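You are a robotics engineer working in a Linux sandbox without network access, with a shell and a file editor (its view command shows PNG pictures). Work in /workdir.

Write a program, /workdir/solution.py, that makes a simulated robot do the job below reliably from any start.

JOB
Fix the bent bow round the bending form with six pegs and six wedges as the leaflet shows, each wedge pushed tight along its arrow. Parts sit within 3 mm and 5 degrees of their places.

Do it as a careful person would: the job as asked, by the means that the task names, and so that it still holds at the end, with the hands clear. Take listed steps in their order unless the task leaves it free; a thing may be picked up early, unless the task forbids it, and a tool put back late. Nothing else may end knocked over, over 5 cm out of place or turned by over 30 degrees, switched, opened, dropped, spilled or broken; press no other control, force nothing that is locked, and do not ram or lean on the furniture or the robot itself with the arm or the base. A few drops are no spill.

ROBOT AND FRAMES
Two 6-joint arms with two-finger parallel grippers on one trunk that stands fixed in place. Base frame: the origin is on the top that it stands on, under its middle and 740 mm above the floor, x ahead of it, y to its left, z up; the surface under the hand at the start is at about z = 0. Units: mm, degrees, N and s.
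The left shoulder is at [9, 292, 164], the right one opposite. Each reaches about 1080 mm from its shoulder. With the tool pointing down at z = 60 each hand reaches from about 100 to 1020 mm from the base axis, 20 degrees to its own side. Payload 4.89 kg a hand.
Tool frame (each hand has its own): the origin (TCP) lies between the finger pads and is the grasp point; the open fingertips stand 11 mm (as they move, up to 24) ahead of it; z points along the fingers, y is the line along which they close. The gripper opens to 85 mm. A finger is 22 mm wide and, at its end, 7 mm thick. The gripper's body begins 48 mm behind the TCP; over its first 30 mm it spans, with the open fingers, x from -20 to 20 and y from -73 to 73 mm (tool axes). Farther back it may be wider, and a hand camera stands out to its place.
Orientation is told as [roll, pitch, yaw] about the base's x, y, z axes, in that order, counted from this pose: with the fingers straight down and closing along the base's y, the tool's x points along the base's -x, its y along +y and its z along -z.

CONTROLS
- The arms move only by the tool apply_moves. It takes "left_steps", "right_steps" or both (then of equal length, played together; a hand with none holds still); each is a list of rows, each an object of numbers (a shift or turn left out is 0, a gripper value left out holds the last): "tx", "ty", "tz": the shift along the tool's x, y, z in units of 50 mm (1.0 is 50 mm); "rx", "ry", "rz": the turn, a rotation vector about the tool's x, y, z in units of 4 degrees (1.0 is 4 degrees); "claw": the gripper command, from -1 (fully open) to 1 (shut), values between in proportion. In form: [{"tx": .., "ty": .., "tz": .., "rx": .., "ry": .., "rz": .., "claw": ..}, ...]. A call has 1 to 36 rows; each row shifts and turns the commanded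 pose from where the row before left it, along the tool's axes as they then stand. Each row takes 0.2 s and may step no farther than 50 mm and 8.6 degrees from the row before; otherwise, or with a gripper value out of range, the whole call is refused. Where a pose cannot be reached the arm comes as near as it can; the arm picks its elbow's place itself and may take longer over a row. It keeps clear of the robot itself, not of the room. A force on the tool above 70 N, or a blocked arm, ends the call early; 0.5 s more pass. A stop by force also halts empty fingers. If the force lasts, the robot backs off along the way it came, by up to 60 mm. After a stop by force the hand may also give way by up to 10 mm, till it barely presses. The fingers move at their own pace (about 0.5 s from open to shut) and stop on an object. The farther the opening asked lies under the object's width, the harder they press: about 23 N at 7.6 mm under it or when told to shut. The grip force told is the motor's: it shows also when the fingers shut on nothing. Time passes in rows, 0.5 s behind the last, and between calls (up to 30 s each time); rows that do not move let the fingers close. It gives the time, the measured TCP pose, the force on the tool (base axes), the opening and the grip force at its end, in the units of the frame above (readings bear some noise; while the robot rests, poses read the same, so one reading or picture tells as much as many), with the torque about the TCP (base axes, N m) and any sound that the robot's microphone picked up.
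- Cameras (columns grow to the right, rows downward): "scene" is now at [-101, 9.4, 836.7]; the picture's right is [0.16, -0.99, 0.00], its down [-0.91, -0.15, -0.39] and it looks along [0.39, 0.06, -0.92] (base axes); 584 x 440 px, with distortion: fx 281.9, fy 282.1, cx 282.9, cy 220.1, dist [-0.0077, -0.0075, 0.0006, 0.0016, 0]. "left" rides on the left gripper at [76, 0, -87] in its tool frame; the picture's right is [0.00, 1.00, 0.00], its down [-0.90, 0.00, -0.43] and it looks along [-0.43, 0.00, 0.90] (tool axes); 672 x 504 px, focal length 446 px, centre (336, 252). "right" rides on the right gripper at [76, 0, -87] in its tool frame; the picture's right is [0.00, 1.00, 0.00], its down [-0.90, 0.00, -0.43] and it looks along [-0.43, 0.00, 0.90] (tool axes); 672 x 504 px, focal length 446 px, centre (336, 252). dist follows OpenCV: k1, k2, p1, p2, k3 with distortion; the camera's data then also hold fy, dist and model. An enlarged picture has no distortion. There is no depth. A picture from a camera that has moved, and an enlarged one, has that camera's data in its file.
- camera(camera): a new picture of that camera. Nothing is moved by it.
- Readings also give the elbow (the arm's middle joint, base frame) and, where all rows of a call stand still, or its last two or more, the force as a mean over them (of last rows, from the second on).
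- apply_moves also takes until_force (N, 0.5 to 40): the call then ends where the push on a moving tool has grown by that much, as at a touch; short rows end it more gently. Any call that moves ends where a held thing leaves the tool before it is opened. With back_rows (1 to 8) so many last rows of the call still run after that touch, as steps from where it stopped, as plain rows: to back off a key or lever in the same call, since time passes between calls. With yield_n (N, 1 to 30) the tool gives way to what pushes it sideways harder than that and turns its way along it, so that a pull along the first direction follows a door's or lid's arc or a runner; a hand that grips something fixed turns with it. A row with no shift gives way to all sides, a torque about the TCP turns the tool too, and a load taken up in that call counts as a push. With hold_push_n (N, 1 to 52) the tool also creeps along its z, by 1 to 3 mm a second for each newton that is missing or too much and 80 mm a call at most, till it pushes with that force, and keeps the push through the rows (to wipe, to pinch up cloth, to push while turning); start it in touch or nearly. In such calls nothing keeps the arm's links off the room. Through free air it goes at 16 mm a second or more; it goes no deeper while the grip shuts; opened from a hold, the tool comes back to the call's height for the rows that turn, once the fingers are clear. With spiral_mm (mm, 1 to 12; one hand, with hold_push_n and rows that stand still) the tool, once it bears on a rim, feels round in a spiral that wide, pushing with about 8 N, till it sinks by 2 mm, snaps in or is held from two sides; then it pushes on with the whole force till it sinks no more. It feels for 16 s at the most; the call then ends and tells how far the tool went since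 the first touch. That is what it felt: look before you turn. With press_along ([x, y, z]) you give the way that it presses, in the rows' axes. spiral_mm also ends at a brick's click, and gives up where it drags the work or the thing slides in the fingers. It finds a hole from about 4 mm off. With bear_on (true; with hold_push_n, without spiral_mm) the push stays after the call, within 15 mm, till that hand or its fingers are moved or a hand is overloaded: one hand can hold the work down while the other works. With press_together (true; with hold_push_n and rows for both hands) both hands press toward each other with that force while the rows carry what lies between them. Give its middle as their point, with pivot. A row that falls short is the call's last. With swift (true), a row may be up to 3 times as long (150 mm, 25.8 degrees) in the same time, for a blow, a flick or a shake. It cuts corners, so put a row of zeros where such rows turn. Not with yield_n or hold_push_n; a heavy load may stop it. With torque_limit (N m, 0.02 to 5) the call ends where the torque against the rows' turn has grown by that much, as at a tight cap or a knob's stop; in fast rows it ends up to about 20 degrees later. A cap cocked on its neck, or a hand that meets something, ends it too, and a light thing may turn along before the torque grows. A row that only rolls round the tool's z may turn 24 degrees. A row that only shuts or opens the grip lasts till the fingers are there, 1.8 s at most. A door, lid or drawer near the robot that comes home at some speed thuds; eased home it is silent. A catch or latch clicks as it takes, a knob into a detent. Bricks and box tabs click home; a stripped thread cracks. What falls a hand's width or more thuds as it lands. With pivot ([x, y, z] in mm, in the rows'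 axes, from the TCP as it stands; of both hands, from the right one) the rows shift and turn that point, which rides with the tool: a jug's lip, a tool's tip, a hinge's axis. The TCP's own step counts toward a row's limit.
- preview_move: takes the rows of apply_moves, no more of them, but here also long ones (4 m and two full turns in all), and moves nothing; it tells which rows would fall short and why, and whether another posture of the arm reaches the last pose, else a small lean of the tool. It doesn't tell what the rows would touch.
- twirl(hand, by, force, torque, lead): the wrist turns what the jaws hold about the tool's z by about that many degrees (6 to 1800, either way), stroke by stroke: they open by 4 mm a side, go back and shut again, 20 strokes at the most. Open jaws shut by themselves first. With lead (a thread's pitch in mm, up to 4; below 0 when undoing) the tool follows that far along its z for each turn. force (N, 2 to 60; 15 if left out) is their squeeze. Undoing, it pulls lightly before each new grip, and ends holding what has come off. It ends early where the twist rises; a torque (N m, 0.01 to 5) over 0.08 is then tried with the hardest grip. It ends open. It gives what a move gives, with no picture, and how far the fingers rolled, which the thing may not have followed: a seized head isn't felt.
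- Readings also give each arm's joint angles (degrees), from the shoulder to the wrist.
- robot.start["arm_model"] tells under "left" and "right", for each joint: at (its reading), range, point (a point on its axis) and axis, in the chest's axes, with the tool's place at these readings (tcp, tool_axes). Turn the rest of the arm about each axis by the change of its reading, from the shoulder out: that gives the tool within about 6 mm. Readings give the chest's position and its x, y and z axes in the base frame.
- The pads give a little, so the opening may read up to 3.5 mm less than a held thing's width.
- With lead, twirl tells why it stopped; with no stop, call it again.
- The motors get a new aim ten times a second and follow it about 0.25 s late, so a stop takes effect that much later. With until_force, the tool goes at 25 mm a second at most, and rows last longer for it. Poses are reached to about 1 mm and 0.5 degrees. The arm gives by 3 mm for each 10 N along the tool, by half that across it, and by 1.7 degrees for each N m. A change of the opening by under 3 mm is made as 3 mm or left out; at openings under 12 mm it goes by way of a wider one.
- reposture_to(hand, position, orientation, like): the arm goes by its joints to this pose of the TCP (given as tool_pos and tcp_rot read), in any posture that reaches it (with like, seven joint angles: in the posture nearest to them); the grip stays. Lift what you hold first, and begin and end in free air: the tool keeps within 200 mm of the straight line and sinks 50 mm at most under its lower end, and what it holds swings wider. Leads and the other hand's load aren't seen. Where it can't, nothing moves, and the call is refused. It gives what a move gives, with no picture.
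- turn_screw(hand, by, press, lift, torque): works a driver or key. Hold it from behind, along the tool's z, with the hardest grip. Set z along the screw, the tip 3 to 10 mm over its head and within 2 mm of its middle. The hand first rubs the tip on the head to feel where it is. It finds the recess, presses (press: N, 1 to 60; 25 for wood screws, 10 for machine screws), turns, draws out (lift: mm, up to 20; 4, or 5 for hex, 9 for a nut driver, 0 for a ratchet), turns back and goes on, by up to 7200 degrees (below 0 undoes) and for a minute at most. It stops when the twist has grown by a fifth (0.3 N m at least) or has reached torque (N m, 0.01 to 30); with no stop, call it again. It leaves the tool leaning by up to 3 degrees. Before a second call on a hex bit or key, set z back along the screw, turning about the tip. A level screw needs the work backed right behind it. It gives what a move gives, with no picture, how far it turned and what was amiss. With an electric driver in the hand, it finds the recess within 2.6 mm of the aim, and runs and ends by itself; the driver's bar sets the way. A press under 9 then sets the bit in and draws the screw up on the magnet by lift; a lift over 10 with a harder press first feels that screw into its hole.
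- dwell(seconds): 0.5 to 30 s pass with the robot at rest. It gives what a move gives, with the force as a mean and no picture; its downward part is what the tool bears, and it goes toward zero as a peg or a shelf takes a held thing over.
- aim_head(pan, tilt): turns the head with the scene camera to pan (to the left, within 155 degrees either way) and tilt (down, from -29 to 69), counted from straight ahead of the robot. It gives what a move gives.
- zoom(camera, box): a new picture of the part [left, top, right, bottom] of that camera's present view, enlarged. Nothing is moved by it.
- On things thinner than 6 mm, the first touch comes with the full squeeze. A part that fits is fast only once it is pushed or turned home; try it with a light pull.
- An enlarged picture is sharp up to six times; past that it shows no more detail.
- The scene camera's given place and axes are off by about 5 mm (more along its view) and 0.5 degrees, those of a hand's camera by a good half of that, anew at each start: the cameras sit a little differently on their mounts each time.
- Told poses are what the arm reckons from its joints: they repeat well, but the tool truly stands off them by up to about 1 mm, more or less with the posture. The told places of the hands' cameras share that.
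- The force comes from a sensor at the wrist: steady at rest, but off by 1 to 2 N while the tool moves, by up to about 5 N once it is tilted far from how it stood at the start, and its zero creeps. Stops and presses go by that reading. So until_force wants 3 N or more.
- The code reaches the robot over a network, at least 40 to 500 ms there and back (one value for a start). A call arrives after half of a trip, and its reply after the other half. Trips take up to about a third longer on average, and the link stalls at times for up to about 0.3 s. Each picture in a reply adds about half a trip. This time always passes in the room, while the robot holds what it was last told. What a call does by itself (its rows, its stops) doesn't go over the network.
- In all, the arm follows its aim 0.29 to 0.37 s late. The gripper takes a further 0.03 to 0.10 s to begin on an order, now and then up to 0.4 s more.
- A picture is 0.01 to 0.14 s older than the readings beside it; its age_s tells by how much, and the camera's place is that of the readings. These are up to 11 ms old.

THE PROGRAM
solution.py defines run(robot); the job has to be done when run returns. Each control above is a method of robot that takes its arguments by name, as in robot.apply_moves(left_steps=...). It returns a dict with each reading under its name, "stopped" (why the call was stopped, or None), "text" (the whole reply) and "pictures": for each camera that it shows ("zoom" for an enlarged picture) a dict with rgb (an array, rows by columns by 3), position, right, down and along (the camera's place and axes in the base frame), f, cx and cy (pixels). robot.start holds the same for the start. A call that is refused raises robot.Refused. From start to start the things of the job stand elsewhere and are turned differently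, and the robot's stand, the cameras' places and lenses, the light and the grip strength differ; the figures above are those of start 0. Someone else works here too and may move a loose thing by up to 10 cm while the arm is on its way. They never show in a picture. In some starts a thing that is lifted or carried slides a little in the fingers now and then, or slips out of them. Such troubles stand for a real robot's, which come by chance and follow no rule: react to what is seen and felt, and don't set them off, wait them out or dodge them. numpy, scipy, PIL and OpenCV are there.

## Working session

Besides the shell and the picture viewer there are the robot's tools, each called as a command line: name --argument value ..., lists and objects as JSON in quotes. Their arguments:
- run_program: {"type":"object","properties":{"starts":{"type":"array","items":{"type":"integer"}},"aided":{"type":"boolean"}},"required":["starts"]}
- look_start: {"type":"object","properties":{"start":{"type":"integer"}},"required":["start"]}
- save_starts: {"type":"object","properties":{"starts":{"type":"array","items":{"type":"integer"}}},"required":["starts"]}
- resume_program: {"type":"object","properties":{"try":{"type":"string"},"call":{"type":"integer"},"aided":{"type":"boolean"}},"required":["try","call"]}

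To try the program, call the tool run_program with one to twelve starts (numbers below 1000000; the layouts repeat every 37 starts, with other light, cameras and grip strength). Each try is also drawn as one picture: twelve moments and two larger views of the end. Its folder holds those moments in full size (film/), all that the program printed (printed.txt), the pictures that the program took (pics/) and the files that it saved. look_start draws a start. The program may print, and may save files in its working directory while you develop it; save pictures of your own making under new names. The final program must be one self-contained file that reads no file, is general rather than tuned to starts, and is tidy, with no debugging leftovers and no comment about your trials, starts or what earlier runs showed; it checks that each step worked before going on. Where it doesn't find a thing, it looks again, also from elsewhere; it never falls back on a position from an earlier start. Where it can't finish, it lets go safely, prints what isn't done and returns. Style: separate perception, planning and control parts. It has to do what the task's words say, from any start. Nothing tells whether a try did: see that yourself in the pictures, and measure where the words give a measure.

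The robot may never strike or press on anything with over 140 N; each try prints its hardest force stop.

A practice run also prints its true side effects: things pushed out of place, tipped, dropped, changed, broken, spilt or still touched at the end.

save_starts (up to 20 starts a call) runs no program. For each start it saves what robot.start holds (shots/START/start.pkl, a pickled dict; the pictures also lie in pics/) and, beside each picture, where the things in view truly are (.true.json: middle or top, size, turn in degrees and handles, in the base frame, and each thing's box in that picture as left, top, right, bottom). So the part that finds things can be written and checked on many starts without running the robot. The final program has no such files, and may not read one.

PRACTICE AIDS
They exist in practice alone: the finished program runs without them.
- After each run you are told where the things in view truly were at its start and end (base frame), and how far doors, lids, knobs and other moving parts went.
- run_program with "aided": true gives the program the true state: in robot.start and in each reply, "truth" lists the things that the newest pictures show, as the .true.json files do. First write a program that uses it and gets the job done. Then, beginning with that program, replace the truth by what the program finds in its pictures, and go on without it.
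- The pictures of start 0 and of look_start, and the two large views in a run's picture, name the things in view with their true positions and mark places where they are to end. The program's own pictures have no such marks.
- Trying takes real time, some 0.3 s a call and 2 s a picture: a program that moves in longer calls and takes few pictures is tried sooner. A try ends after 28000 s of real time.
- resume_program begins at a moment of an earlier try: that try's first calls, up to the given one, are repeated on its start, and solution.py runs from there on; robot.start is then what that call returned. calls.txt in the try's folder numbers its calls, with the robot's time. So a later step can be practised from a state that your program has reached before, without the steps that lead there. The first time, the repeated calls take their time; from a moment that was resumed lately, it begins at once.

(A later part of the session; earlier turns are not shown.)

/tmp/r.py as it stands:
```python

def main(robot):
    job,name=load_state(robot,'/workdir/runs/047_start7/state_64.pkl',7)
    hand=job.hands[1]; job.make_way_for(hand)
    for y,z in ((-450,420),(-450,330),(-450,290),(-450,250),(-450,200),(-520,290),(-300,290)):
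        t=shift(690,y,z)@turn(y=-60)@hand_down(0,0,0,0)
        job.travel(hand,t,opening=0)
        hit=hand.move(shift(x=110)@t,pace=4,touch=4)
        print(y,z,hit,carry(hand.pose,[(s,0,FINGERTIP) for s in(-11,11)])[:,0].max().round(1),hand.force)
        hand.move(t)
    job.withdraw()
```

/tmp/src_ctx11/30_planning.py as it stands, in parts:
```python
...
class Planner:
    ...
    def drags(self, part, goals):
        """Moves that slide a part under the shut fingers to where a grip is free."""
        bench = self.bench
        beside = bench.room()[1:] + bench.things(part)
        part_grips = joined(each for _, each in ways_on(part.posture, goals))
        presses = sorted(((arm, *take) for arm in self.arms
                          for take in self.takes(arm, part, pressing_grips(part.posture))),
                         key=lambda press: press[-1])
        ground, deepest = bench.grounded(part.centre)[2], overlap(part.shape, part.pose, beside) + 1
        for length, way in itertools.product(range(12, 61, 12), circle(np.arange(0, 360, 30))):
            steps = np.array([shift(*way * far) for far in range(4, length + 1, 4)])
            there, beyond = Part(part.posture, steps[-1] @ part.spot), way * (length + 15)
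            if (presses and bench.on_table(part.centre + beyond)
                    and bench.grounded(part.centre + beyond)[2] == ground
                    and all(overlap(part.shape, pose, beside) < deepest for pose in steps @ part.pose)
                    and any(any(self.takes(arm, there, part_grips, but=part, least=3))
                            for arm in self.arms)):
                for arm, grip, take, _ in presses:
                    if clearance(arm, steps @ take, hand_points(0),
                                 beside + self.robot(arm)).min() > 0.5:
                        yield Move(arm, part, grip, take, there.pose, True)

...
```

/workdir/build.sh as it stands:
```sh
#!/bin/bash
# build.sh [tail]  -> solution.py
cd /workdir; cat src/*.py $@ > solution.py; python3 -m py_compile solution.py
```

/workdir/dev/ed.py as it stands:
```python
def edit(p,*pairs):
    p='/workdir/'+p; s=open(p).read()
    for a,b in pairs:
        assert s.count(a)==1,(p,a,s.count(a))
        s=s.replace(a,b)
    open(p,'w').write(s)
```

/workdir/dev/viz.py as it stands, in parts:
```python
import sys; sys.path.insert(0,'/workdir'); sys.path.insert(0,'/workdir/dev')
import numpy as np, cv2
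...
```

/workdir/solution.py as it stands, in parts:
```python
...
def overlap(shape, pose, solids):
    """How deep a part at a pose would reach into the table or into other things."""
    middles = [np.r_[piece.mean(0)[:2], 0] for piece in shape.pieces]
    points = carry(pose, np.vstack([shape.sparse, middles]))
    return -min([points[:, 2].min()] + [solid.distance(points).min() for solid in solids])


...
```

```bash
cd /workdir && sed -n 1,330p src/50_job.py
```

```text
# =============================================================================
# The job
# =============================================================================

ATTEMPTS = 8
DRAG_LOSS = 4.0  # by so much a dragged part lags behind the fingers
HEAD_AIMS = [(0, 65), (15, 60), (-15, 60)]
TIGHT_ADVANCE, TIGHT_FORCE = 28.0, 5.0  # the play of bow and peg is used up by either
SEATED_ADVANCE, SEATED_SWING = (DRAWN_ADVANCE + 0.2, DRAWN_ADVANCE + 2.8), 3.5


class Mover:
    """Gets the hands about the bench."""

    def __init__(self, robot):
        self.link = Link(robot)
        self.head = Head(self.link)
        self.hands = [Hand(self.link, name) for name in ("left", "right")]
        self.hands[0].partner, self.hands[1].partner = self.hands[::-1]
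        self.busy = self.hands[0]
        self.bench = None

    def surroundings(self, hand):
        """The things that a hand has to keep off, the robot aside."""
        if self.bench is None:
            return [Solid(shift(), oblong((350, -2000), (2000, 2000)), 0, 290)]
        load, tool = hand.partner.load, hand.partner.pose
        return (self.bench.room() + self.bench.things()
                + (load.shape.solids(tool @ load.pose) if load else []))

    def travel(self, hand, goal, opening=None, onward=()):
        """Go by a clear route. The poses `onward` have to be in reach from there."""
        body = hand_points(max(hand.opening, opening or 0), hand.load)
        routes = roundabout_routes(hand.arm, hand.pose, goal, body,
                                   hand.rest_of_robot() + self.surroundings(hand), hand.last_start)
        beyond = [hand.arm.coordinates(pose) for pose in onward]
        for stops in itertools.islice(routes, 4 if onward else 12):
            if hand.reaches(track_through(stops + beyond, 30, 12)):
                hand.last_start = hand.pose
                hand.follow(stops, 30 if hand.load else 45, opening)
                return
        raise NoWay(f"the {hand.name} hand finds no clear way")

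    def rest(self, hand):
        if difference(hand.pose, rest_pose(hand.arm))[0] > 10:
            self.travel(hand, rest_pose(hand.arm))

    def make_way_for(self, hand):
        """Send the other hand to its rest; this one is now at work."""
        self.rest(hand.partner)
        self.busy = hand

    def rise(self, hand, height):
        """Straight up, or else back along the fingers, till their tips are so high."""
        tool = hand.pose
        lack = height - carry(tool, (0, 0, FINGERTIP))[2]
        if lack > 1:
            for goal in (shift(z=lack) @ tool, tool @ shift(z=lack / tool[2, 2])):
                with contextlib.suppress(NoWay):
                    hand.move(goal)
                    return


class Finder(Mover):
    """Looks for the things on the bench."""

    def __init__(self, robot):
        super().__init__(robot)
        self.just_seen = []  # the parts that the last look from above has shown
        self.refuted = []  # parts that were not there for a closer look or for the fingers

    def get_ready(self):
        """Find the furniture and the parts, and calibrate the three cameras."""
        for hand in self.hands:
            self.rise(hand, 315)
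        for hand in self.hands:
            self.rest(hand)
        self.bench = self.find_bench()
        self.survey(BLOCK, BOW, WEDGE)
        for hand in self.hands[::-1]:
            self.calibrate_hand(hand)
        self.rest(self.busy)
        board = self.busy.board
        close = self.head.look(place_of(board), 190)
        self.head.mount, _ = calibrate([close], board, board_known=True)
        whole = self.head.look()
        self.bench.furnish(board, find_table(whole, board))
        self.bench.forget(*self.bench.all_of(WEDGE))
        self.take_stock([whole], LEAFLET)
        self.survey(BLOCK, BOW, WEDGE)

    def find_bench(self):
        """The board, the table and the leaflet; the head turns till it sees them."""
        for aim in [None] + HEAD_AIMS:
            if aim:
                self.head.aim(*aim)
            whole = self.head.look()
            self.head.colour = table_colour([whole])
            board = find_board(whole, (400, 0), 300, np.arange(-30, 31, 2))
            if board is not None:
                bench = Bench(board, find_table(whole.balance(self.head.colour), board))
                bench.loose = find_parts([whole], bench, LEAFLET)
                if bench.loose:
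                    return bench
        raise Trouble("the board with its leaflet was not found")

    def calibrate_hand(self, hand):
        """Look at the board from several sides, to learn where it and the camera are."""
        self.make_way_for(hand)
        views = []
        for yaw, height in ((90, 200), (30, 270), (-30, 170), (-90, 230), (-170, 200)):
            yaw *= hand.arm.side
            x, y, _ = place_of(self.bench.board) - circle(yaw) * (0.15 * height + 20)
            with contextlib.suppress(NoWay):
                self.travel(hand, hand_down(x, y, height, yaw), opening=0)
                views.append(hand.look())
        if len(views) < 3:
            raise Trouble(f"the {hand.name} hand cannot get over the board")
        hand.mount, hand.board = calibrate(views, self.bench.board)
        hand.colour = table_colour(views)

    def take_stock(self, views, shape):
        """Enter the parts of a shape that the views show, and return them."""
        found = [part for part in find_parts(views, self.bench, shape)
                 if sum(part.is_like(other) for other in self.refuted) < 2]
        for part in found:
            if shape is BLOCK:
                pegs = pegs_in(views, self.bench, part)
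                self.bench.forget(*filter(in_block, self.bench.loose))
                self.bench.loose += pegs
            self.bench.note(part)
        return found

    def survey(self, *shapes):
        """Look the table over with the scene camera."""
        low, high = self.bench.table
        small = [shape for shape in shapes if shape in (PEG, WEDGE)]
        large = [shape for shape in shapes if shape not in small]
        if large:
            whole = self.head.look()
            for shape in large:
                for part in find_parts([whole], self.bench, shape, doubt=0.15):
                    self.take_stock([self.head.look(part.centre, 260)], shape)
        if small:
            half = (high - low) / (4, 6)
            for cell in lattice((1, 3), (1, 3, 5), [0]):
                centre = carry(self.bench.board, np.r_[low + half * cell[:2], 0])
                view = self.head.look(centre, half.max() + 35)
                for part in joined(find_parts([view], self.bench, shape) for shape in small):
                    if (np.abs(part.centre - centre)[:2] < half + 10).all():  # else it may be cut
                        self.bench.note(part)

    def look_over(self, point):
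        """Up to three views from above, taken well apart, of what lies round a place."""
        points = point * (1, 1, 0) + np.vstack(
            [circle(np.arange(0, 360, 30)) * radius for radius in (10, 50, 110)])
        choices = [(share + 0.15 * (hand is self.busy), hand, pose) for hand in self.hands
                   for pose, share in overlooks(hand.arm, points, robot_beside(hand.partner.arm),
                                                self.surroundings(hand))]
        views = []
        for merit, hand, pose in sorted(choices, key=lambda choice: -choice[0]):
            if not views or (len(views) < 3 and hand is self.busy and merit > 0.5 and all(
                    apart(view.pose, pose @ HAND_CAMERA) > 100 for view in views)):
                with contextlib.suppress(NoWay):
                    self.make_way_for(hand)
                    self.travel(hand, pose, opening=0)
                    views.append(hand.look())
        return views

    def look_for(self, shape, point):
        """Look from above for a kind of part round a place. Tells whether any is there."""
        views, bench = self.look_over(point), self.bench
        if not views:
            return False
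        bench.forget(*(part for part in bench.all_of(shape) if not in_block(part)
                       and share_shown(views, part, bench.things(part)) > 0.8))
        blocks = self.take_stock(views, BLOCK) if shape is PEG else []
        self.just_seen = self.take_stock(views, shape) + [
            part for part in bench.loose if blocks and in_block(part)]
        return bool(self.just_seen)

    def search(self, shape):
        """Look everywhere: with the scene camera, then from above, spot by spot."""
        for hand in self.hands:
            self.rest(hand)
        self.refuted.clear()
        self.survey(BLOCK, shape)
        arms = joined(hand.arm.as_obstacles(hand.pose) for hand in self.hands)
        spots = search_spots(self.head.whole, self.bench, arms)
        for spot in [part.centre for part in self.bench.all_of(shape)] + spots:
            if self.look_for(shape, spot):
                return
        raise Trouble(f"no {shape.name} was found")


class Handler(Finder):
    """Picks parts up and puts them down."""

    def __init__(self, robot):
        super().__init__(robot)
        self.spent = []  # the moves that have been tried in the present step

    def approach(self, shape, goals):
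        """Bring a hand over the part that is best to take. Returns the move."""
        planner = Planner(self.bench, [hand.arm for hand in self.hands], self.spent)
        for move in itertools.islice(planner.moves(shape, goals, self.busy.arm), 40):
            hand = self.hands[move.arm is self.hands[1].arm]
            self.make_way_for(hand)
            lifted, hover = way_out(move.take)
            try:
                self.travel(hand, hover, move.grip.opening, (lifted, shift(z=-6) @ move.take))
                return move
            except Trouble as trouble:
                self.spent.append(move)
                if not isinstance(trouble, NoWay):
                    raise
        self.spent.clear()
        self.bench.forget(*self.bench.all_of(shape))
        raise Trouble(f"no {shape.name} can be reached")

    def look_again(self, part):
        """Find out what has become of a part that is not where it was."""
        self.bench.forget(part)
        self.refuted.append(part)
        holders = self.bench.all_of(BLOCK) if in_block(part) else []
        self.look_for(part.shape, (holders + [part])[0].centre)

    def confirm(self, move):
        """Look at a part from over it. Returns the move as corrected, if it still holds."""
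        hand, bench, old = self.busy, self.bench, move.part
        views, others = [hand.look()], bench.things(but=old)
        if old in self.just_seen and share_shown(views, old) < 0.3:
            return move
        part, sure = refit(views, old, others, 4.0, least_seen=0.1)
        if old.shape is not BOW and not in_block(old) and tilt_of(old.spot) < 1:
            part, sure = max((part, sure), identify(views, old.shape, place_of(old.spot), others),
                             key=lambda pair: pair[1])
        enough = 0.5 if in_block(old) else SEARCHES[old.shape].sure - 0.1
        if sure < enough or bench.is_fitted(part):
            if old in self.just_seen:
                self.spent.append(move)
            self.look_again(old)
            return None
        bench.forget(old)
        bench.note(part)
        take = part.pose @ inverse(old.pose) @ move.take
        if part.posture is not old.posture or max(difference(take, move.take)) > 12:
            return None
        gaps = clearance(hand.arm, way_in(hand.arm, take), hand_points(move.grip.opening),
                         bench.room()[1:] + bench.things(but=part))
        return move._replace(part=part, take=take) if gaps.min() > 0 else None

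    def pick(self, move):
        """Take a part and lift it. Tells whether the fingers have it."""
        hand = self.busy
        try:
            hand.move(way_out(move.take)[0], move.take, pace=5, touch=6)
        except NoWay:
            self.spent.append(move)
            return False
        if difference(hand.pose, move.take)[0] < 3.5:
            hand.set_opening(0)
        if abs(hand.opening - move.grip.width) > 4.5:
            self.spent.append(move)
            hand.set_opening(move.grip.opening)
            hand.move(*way_out(hand.pose), pace=12)
            self.look_again(move.part)
            return False
        hand.load, hand.taken = Load(move.part.shape, inverse(hand.pose) @ move.part.pose), move
        self.bench.forget(move.part)
        hand.move(*way_out(hand.pose), pace=12)
        return True

    def drag(self, move):
        """Press on a part, slide it along, and see where it has come to lie."""
        hand = self.busy
        self.spent.append(move)
        if hand.move(way_out(move.take)[0], move.take @ shift(z=6), pace=3, touch=4):
            slide = place_of(move.target) - place_of(move.part.pose)
            hand.press(8, slide=(slide + DRAG_LOSS * unit(slide)) @ move.take[:3, :2])
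        hand.move(*way_out(hand.pose), pace=12)
        self.bench.forget(move.part)
        self.look_for(move.part.shape, place_of(move.target))

    def check_load(self, hand, view, tool):
        """Measure how the load lies in the hand, which is at `tool` for this view."""
        held, support = refit_load(view, tool, *hand.load, self.bench.things())
        if support > 0.5:
            hand.load = Load(hand.load.shape, held)

    def lower(self, hand, target):
        """Bring the load down on a pose till it bears on what is under it."""
        give = target @ inverse(hand.load.pose)
        hand.move_exactly(shift(z=26) @ give, pace=12)
        hand.move(shift(z=-6) @ give, pace=4, touch=6)

    def park(self, hand, target):
        """Put the load down where it can be taken anew."""
        self.travel(hand, way_out(target @ inverse(hand.load.pose))[1])
        shape = hand.load.shape
        if shape is not BOW:
            self.check_load(hand, hand.look(), hand.pose)
        self.lower(hand, target)
        hand.release(hand.taken.grip.opening)
        self.bench.note(leaning(shape, target))
        hand.move(*way_out(hand.pose), pace=12)

    def fetch(self, shape, goals):
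        """Get a part into a hand, held so that it can go to its place. Returns the move."""
        for _ in range(14):
            if not self.bench.all_of(shape):
                self.search(shape)
            if shape is BOW and not self.look_for(BOW, self.bench.all_of(BOW)[0].centre):
                self.bench.forget(*self.bench.all_of(BOW))
                continue
            move = self.confirm(self.approach(shape, goals))
            if move is not None and not move.grip.width:
                self.drag(move)
            elif move is not None and self.pick(move):
                if not move.parked:
                    return move
                self.park(self.busy, move.target)
                self.spent.append(move)
        raise Trouble(f"no {shape.name} could be taken")

    def let_go(self):
        """Lift the hand at work clear, and put what it holds back where it came from."""
        hand = self.busy
        self.make_way_for(hand)
        self.rise(hand, 100)
```

```bash
cd /workdir && sed -n 331,620p src/50_job.py
```

```text
        if hand.load:
            self.spent.append(hand.taken)
            try:
                self.park(hand, hand.taken.part.pose)
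            except NoWay:
                hand.move(shift(z=FINGERTIP - hand.pose[2, 3]) @ hand.pose, pace=5, touch=6)
                hand.release(hand.taken.grip.opening)
                self.rise(hand, 100)

    def recover(self, trouble):
        """Get the hands free and clear, and find what has fallen."""
        self.let_go()
        if isinstance(trouble, Lost):
            for point in (trouble.place, place_of(self.bench.board)):
                self.look_for(trouble.shape, point)


class Job(Handler):
    """The leaflet's steps."""

    def on_board(self, hand, pose):
        """A pose on the bench, as one arm's own reckoning has it."""
        return hand.board @ inverse(self.bench.board) @ pose

    # ---- the bow

    def lay_bow(self):
        """Put the bow down before the form, push it home and see that it sits."""
        move = self.fetch(BOW, bow_goals(self.bench.board))
        hand, helper = self.busy, self.busy.partner
        target = self.on_board(hand, move.target)
        self.travel(hand, shift(z=55) @ target @ inverse(hand.load.pose))
        self.watch_bow(helper, hand)
        if not any(self.lower_bow(hand, helper, target) for _ in range(3)):
            raise Trouble("the bow does not go round the form")
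        hand.release(24)
        self.bench.note(resting(BOW_FLAT, move.target))
        self.rise(hand, 90)
        laid = inverse(hand.board) @ target
        for _ in range(3):
            self.push_bow(hand, laid)
            laid, support = read_bow(helper.look(), helper.board, self.bench.fixture)
            if support > 0.6 and max(difference(laid, BOW_SEAT)) < 1.6:
                self.bench.forget(*self.bench.all_of(BOW))
                self.bench.fitted[BOW] = resting(BOW_FLAT, self.bench.board @ BOW_SEAT)
                return
        raise Lost(BOW, place_of(self.bench.board), "does not sit round the form")

    def watch_bow(self, helper, hand):
        """Bring the free hand's camera over the form, well clear of the hand at work."""
        robot = helper.rest_of_robot() + hand.arm.as_obstacles(shift(z=-55) @ hand.pose)
        sights = carry(helper.board, np.vstack([HOLES, SCREWS, carry(BOW_SEAT, BOW.sparse[::12])]))
        for pose, _ in overlooks(helper.arm, sights, robot, self.surroundings(helper), 45)[:8]:
            with contextlib.suppress(NoWay):
                return self.travel(helper, pose, opening=0)
        raise NoWay("the free hand cannot watch the bow")

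    def lower_bow(self, hand, helper, target):
        """Lower the bow as the other hand watches. Tells whether it lies flat on the board."""
        def measure():
            view = helper.look()
            self.check_load(hand, view,
                            board_in_view(view, helper.board) @ inverse(hand.board) @ hand.pose)

        measure()
        self.lower(hand, target)
        measure()
        if max(difference(hand.pose @ hand.load.pose, target)) < 4:
            return True
        hand.move(shift(z=55) @ hand.pose, pace=12)
        return False

    def push_bow(self, hand, laid):
        """Push the crown home with the shut fingers."""
        yaw = 90 * np.sign(yaw_of(inverse(hand.board) @ hand.pose @ FINGERS_DOWN))

        def pusher(gap, height):
            return hand.board @ hand_down(BOW_OUTER + 7 + gap, 0, height + FINGERTIP, yaw)

        hand.move(pusher(laid[0, 3] + 6, 90), opening=0)
        if hand.move(pusher(laid[0, 3] + 6, 44), pace=5, touch=6):
            raise Lost(BOW, place_of(self.bench.board), "does not lie where it was put")
        hand.move(pusher(-6, 44), pace=3, touch=15)
        hand.move(pusher(15, 44), pusher(15, 110))

    # ---- the pegs

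    def set_peg(self, station):
        """Put a peg into a station's hole and feel that it stands at full depth."""
        move = self.fetch(PEG, peg_goals(self.bench.board, station))
        hand = self.busy
        target = self.on_board(hand, move.target)
        if not any(self.insert_peg(hand, station, target.copy()) for _ in range(4)):
            raise Trouble("the peg does not go into its hole")
        hand.release(26)
        seat = self.bench.board @ station.peg
        proud = self.press_peg(hand, station)
        if proud > 2.5:
            self.bench.note(resting(PEG_UPRIGHT, shift(z=proud) @ seat))
            raise Trouble("the peg does not stand at full depth")
        if proud < -2.5:
            raise Lost(PEG, place_of(seat), "is not in its hole")
        self.bench.fitted[PEG, station] = resting(PEG_UPRIGHT, seat)

    def insert_peg(self, hand, station, target):
        """Tells whether the peg in the hand has gone well into its hole."""
        self.travel(hand, shift(z=75) @ target @ inverse(hand.load.pose))
        view = hand.look()
        self.check_load(hand, view, hand.pose)
        hole = find_hole(view, carry(hand.board, station.hole - (0, 0, 1)), 4)
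        if hole is not None:
            target[:2, 3] = hole[:2]
        give = target @ inverse(hand.load.pose)
        hand.move_exactly(shift(z=HOLE_DEPTH + 4) @ give, pace=12)
        hand.move(give, pace=3, touch=8)
        for options in ({}, {"spiral_mm": 4}):
            if hand.pose[2, 3] > give[2, 3] + 3:
                hand.press(15, **options)
        if hand.pose[2, 3] < give[2, 3] + 8:
            return True
        hand.move(shift(z=50) @ hand.pose, pace=8)
        return False

    def press_peg(self, hand, station):
        """Push on a peg's head. Returns how far it is felt to stand above full depth."""
        head = carry(hand.board @ station.peg, (0, 0, PEG.height / 2 + FINGERTIP))
        home = hand_down(*head, yaw_of(hand.pose @ FINGERS_DOWN))
        self.rise(hand, 95)
        hand.move(shift(z=22) @ home, opening=0)
        hand.move(shift(z=-6) @ home, pace=3, touch=10)
        proud = hand.pose[2, 3] - home[2, 3]
        self.rise(hand, 100)
        return proud

    # ---- the wedges

    def drive_wedge(self, station):
        """Bring a wedge to a station if none is there, and see that it ends tight."""
        state = self.wedge_state(station) or self.place_wedge(station)
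        for _ in range(5):
            board, state = self.sight_wedge(station, state)
            askew = abs(state.swing - station.drawn.swing) > SEATED_SWING
            if state.advance > SEATED_ADVANCE[1] - 0.4 * askew:
                self.ease_wedge(self.busy, board, station, state)
            elif state.advance < SEATED_ADVANCE[0] or askew:
                state = self.push_wedge(self.busy, board, station, state)
            else:
                self.bench.forget(*self.wedges_at(station))
                self.bench.fitted[WEDGE, station] = resting(
                    WEDGE_UPRIGHT, self.bench.board @ station.wedge_at(*state))
                return
        raise Trouble("the wedge does not come tight in its place")

    def wedges_at(self, station):
        """The loose wedges that lie so that a push takes them home at a station."""
        return [part for part in self.bench.all_of(WEDGE)
                if part.posture is WEDGE_UPRIGHT and tilt_of(part.spot) < 8
                and can_push(station, station.state_of(inverse(self.bench.board) @ part.pose))]

    def wedge_state(self, station):
        """The state of the wedge that is known to lie at a station, or None."""
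        if (WEDGE, station) in self.bench.fitted:
            self.bench.note(self.bench.fitted.pop((WEDGE, station)))
        return next((station.state_of(inverse(self.bench.board) @ part.pose)
                     for part in self.wedges_at(station)), None)

    def place_wedge(self, station):
        """Put a wedge down with its tip between a peg and the bow. Returns its state."""
        move = self.fetch(WEDGE, wedge_goals(self.bench.board, station))
        hand, state = self.busy, wedge_path(station)[0]
        self.travel(hand, shift(z=60) @ self.on_board(hand, move.target) @ inverse(hand.load.pose))
        view = hand.look()
        board = board_at_arrow(view, hand.board, station, self.bench.things())
        self.check_load(hand, view, hand.pose)
        self.lower(hand, board @ station.wedge_at(*state))
        hand.release(23)
        self.bench.note(resting(WEDGE_UPRIGHT, move.target))
        self.rise(hand, 83)
        return state

    def sight_wedge(self, station, state):
        """Look at a station's wedge from over it. Returns the board's pose and its state."""
        for hand in (self.busy, self.busy.partner):
            self.make_way_for(hand)
            behind = hand.board @ behind_wedge(station, on_path(station, state.advance))
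            with contextlib.suppress(NoWay):
                self.travel(hand, shift(z=48) @ behind @ shift(x=-10), opening=0, onward=[behind])
                return self.measure_wedge(hand, station, state)
        raise NoWay("no hand gets behind the wedge")

    def measure_wedge(self, hand, station, expected):
        """The board's pose and the wedge's state, as the hand sees them from where it is."""
        self.bench.forget(*self.wedges_at(station))
        view, others = hand.look(robot_hides=False), self.bench.things()
        board = board_at_arrow(view, hand.board, station, others)
        state, support = read_wedge(view, board, station, expected, others)
        pose = self.bench.board @ station.wedge_at(*state)
        if support < 0.6 or not can_push(station, state):
            raise Lost(WEDGE, place_of(pose), "is not at its peg")
        self.bench.note(resting(WEDGE_UPRIGHT, pose))
        return board, state

    def push_wedge(self, hand, board, station, state):
        """Push a wedge along its arrow till it is tight. Returns its state."""
        start, *track = [board @ pose for pose in pushing_track(station, state)]
        hand.move(shift(z=33) @ start)
        if hand.move(start, pace=5, touch=6):
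            raise Lost(WEDGE, place_of(start), "leaves no room for the fingers")
        unloaded = hand.force
        hand.move(*track, pace=3, touch=12)
        way, across = (board @ station.frame)[:3, :2].T
        state = on_path(station, max(state.advance, wedge_path(station)[-1].advance))
        for _ in range(10):
            _, state = self.measure_wedge(hand, station, state)
            lack, askew = TIGHT_ADVANCE - state.advance, state.swing - station.drawn.swing
            if (lack < 0.25 and abs(askew) < 3) or (unloaded - hand.force) @ way > TIGHT_FORCE:
                break
            forward = max(lack - 1.2, np.clip(lack, 0, 0.8))
            inward = np.clip(askew / 4, -1.5, 1.5)
            nudge = way * forward + across * station.side * inward
            hand.move(shift(*nudge) @ hand.pose, pace=1.5)
            state = state._replace(advance=state.advance + forward)
        hand.move(hand.pose @ shift(x=-4), shift(z=48) @ hand.pose @ shift(x=-4), pace=12)
        return state

    def ease_wedge(self, hand, board, station, state):
        """Press on a wedge that has gone too far, and draw it back a little."""
        on_top = board @ on_wedge(station, state)
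        hand.move(shift(z=30) @ on_top)
        hand.move(shift(z=-4) @ on_top, pace=3, touch=5)
        hand.press(12, slide=(TIGHT_ADVANCE - state.advance - 0.5, 0))
        self.rise(hand, 83)

    def check_wedges(self, stations):
        """Look the wedges over again: driving one can shift the others."""
        for station in stations:
            self.drive_wedge(station)

    # ---- all of it

    def steps(self):
        """The steps in their order, each as its name, its method and the arguments."""
        steps = [("find the parts", self.get_ready), ("lay the bow", self.lay_bow)]
        steps += [(f"set the {each.name} peg", self.set_peg, each) for each in STATIONS]
        left, right = STATIONS[:3], STATIONS[3:]
        for side, checked, words in ((left, left, "the left"), (right, STATIONS, "all")):
            steps += [(f"drive the {each.name} wedge", self.drive_wedge, each) for each in side]
            steps += [(f"check {words} wedges", self.check_wedges, checked)]
        return steps

    def attempt(self, name, step, *arguments):
        """Try a step till it has worked. Tells whether it has."""
        trouble = None
        for _ in range(ATTEMPTS):
            try:
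                if trouble:
                    self.recover(trouble)
                step(*arguments)
            except Exception as new:  # whatever it is, the hands have to end free and clear
                print(f"{name}: {new}")
                trouble = new
            else:
                print(f"done: {name}")
                self.spent.clear()
                return True
        return False

    def withdraw(self):
        """Leave both hands empty and off to the sides."""
        for _ in range(3):
            try:
                self.let_go()
                return self.rest(self.busy)
            except Exception as trouble:
                print(f"withdraw: {trouble}")


def run(robot):
    job = Job(robot)
    steps = job.steps()
    while steps and job.attempt(*steps[0]):
        steps.pop(0)
    job.withdraw()
    for name, *_ in steps:
        print(f"NOT DONE: {name}")
```

```bash
cd /workdir && python3 - <<'E'
import sys
sys.path.insert(0,'/workdir/dev')
from ed import edit
edit('src/30_planning.py',
("""                    and all(overlap(part.shape, pose, beside) < deepest for pose in steps @ part.pose)
""",
"""                    and all(overlap(part.shape, pose, beside) < deepest
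                            for pose in steps @ part.pose)
"""))
E
./build.sh && awk 'length>100' solution.py; cat dev/x_res.py; echo "RESUME=('047_start7',337,'set the right shoulder peg',1,[])" > /tmp/r.py; ./build.sh dev/tail.py dev/x_res.py /tmp/r.py; ls runs | tail -20
```

```text
def main(robot):
    run,call,first,count,forget=RESUME
    job,name=load_state(robot,f'/workdir/runs/{run}/state_{call}.pkl',int(run.split('start')[1]))
    for shape in forget: job.bench.forget(*job.bench.all_of(shape))
    steps=job.steps()
    while steps[0][0]!=first: steps.pop(0)
    steps=steps[:count]
    while steps and job.attempt(*steps[0]): steps.pop(0)
    job.withdraw()
048_start15
048_start2
048_start3
048_start4
049_start15
050_start7
051_start7
052_start7
053_start521
053_start523
053_start526
053_start530
053_start537
053_start539
053_start540
053_start543
053_start545
053_start552
053_start554
053_start555
```

```bash
cd /workdir && for r in 050_start7 051_start7 052_start7; do echo == $r; ls runs/$r | head -8; tail -n 12 runs/$r/printed.txt | cut -c1-200; done; ls runs/047_start7 | grep state | head -30
```

```text
== 050_start7
calls.txt
film
film.png
log.txt
pics
printed.txt
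solution.py
state_499.pkl
set the right shoulder peg: the right hand fell short
set the right shoulder peg: the right hand stopped in row 13 (right hand): the arm was blocked (hand on something outside); the commanded pose is now the measured one
set the right shoulder peg: the right hand stopped in row 13 (right hand): the arm was blocked (hand on something outside); the commanded pose is now the measured one
set the right shoulder peg: the right hand stopped in row 3 (right hand): the arm was blocked (hand on something outside); the commanded pose is now the measured one
set the right shoulder peg: the right hand stopped in row 2 (right hand): the arm was blocked (hand on something outside); the commanded pose is now the measured one
set the right shoulder peg: the right hand stopped in row 2 (right hand): the arm was blocked (hand on something outside); the commanded pose is now the measured one
set the right shoulder peg: the right hand stopped in row 2 (right hand): the arm was blocked (hand on something outside); the commanded pose is now the measured one
set the right shoulder peg: the right hand stopped in row 2 (right hand): the arm was blocked (hand on something outside); the commanded pose is now the measured one
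== 051_start7
calls.txt
film
film.png
log.txt
pics
printed.txt
solution.py
CRASH Trouble('the right hand stopped in row 11 (right hand): the force on the tool passed its limit at 70 N (the readings are from after the stop); the commanded pose is now the measured one')
== 052_start7
calls.txt
film
film.png
pics
printed.txt
solution.py
[609.9, -398.1, 112.8] [-0.5, -41.8, 120.7] [-22.6, 28.3, 0.0, 90.3, 83.1, 66.1, -150.9] [247.9, -491.0, 538.0]
state_1314.pkl
state_170.pkl
state_187.pkl
state_203.pkl
state_263.pkl
state_337.pkl
state_64.pkl
state_95.pkl
```

resume_program --try "047_start7" --call 337 --aided true

```text
start 7: the program ran to its end; ended at 1258 s after 186 calls; force stops 0; side effects: none; picture: runs/054_start7/film.png
truly, at the start (base frame, mm): bent oak bow middle [314.0, 415.0, 10.0], turned -120.0 degrees; walnut peg middle [374.0, -215.0, 40.0], turned -72.0 degrees; cherry wedge middle [162.0, -195.0, 11.0], turned 102.0 degrees; walnut peg middle [389.0, -263.0, 40.0], turned -72.0 degrees; cherry wedge middle [315.0, -405.0, 11.0], turned -77.0 degrees; walnut peg middle [404.0, -311.0, 40.0], turned -72.0 degrees; cherry wedge middle [457.0, -406.0, 11.0], turned 30.0 degrees; walnut peg middle [421.0, -200.0, 40.0], turned -72.0 degrees; cherry wedge middle [144.0, -26.0, 11.0], turned -128.0 degrees; walnut peg middle [437.0, -248.0, 40.0], turned -72.0 degrees; cherry wedge middle [299.0, -219.0, 11.0], turned -2.0 degrees; walnut peg middle [452.0, -296.0, 40.0], turned -72.0 degrees; cherry wedge middle [583.0, -240.0, 11.0], turned -19.0 degrees; leaflet middle [643.0, 43.0, 133.0], turned -87.0 degrees; peg block middle [413.0, -256.0, 13.0], turned -72.0 degrees
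truly, at the end (base frame, mm): bent oak bow middle [361.0, 45.0, 40.0], turned -90.0 degrees; walnut peg middle [394.0, -81.0, 39.0], turned -134.0 degrees; cherry wedge middle [162.0, -195.0, 11.0], turned 102.0 degrees; walnut peg middle [294.0, 178.0, 39.0], turned -60.0 degrees; cherry wedge middle [315.0, -405.0, 11.0], turned -77.0 degrees; walnut peg middle [394.0, 171.0, 39.0], turned -59.0 degrees; cherry wedge middle [457.0, -406.0, 11.0], turned 30.0 degrees; walnut peg middle [476.0, 94.0, 39.0], turned -60.0 degrees; cherry wedge middle [144.0, -26.0, 11.0], turned -128.0 degrees; walnut peg middle [294.0, -88.0, 39.0], turned -42.0 degrees; cherry wedge middle [299.0, -219.0, 11.0], turned -2.0 degrees; walnut peg middle [476.0, -4.0, 39.0], turned -59.0 degrees; cherry wedge middle [583.0, -240.0, 11.0], turned -19.0 degrees
done: set the right shoulder peg
```

```bash
cd /workdir && ./build.sh && awk 'length>100' solution.py; grep -n "open(\|pickle\|truth\|/workdir" solution.py; md5sum solution.py; cp solution.py /tmp/final_a.py
```

```text
dc44844648b6bd5fb85216b993826c9c  solution.py
```

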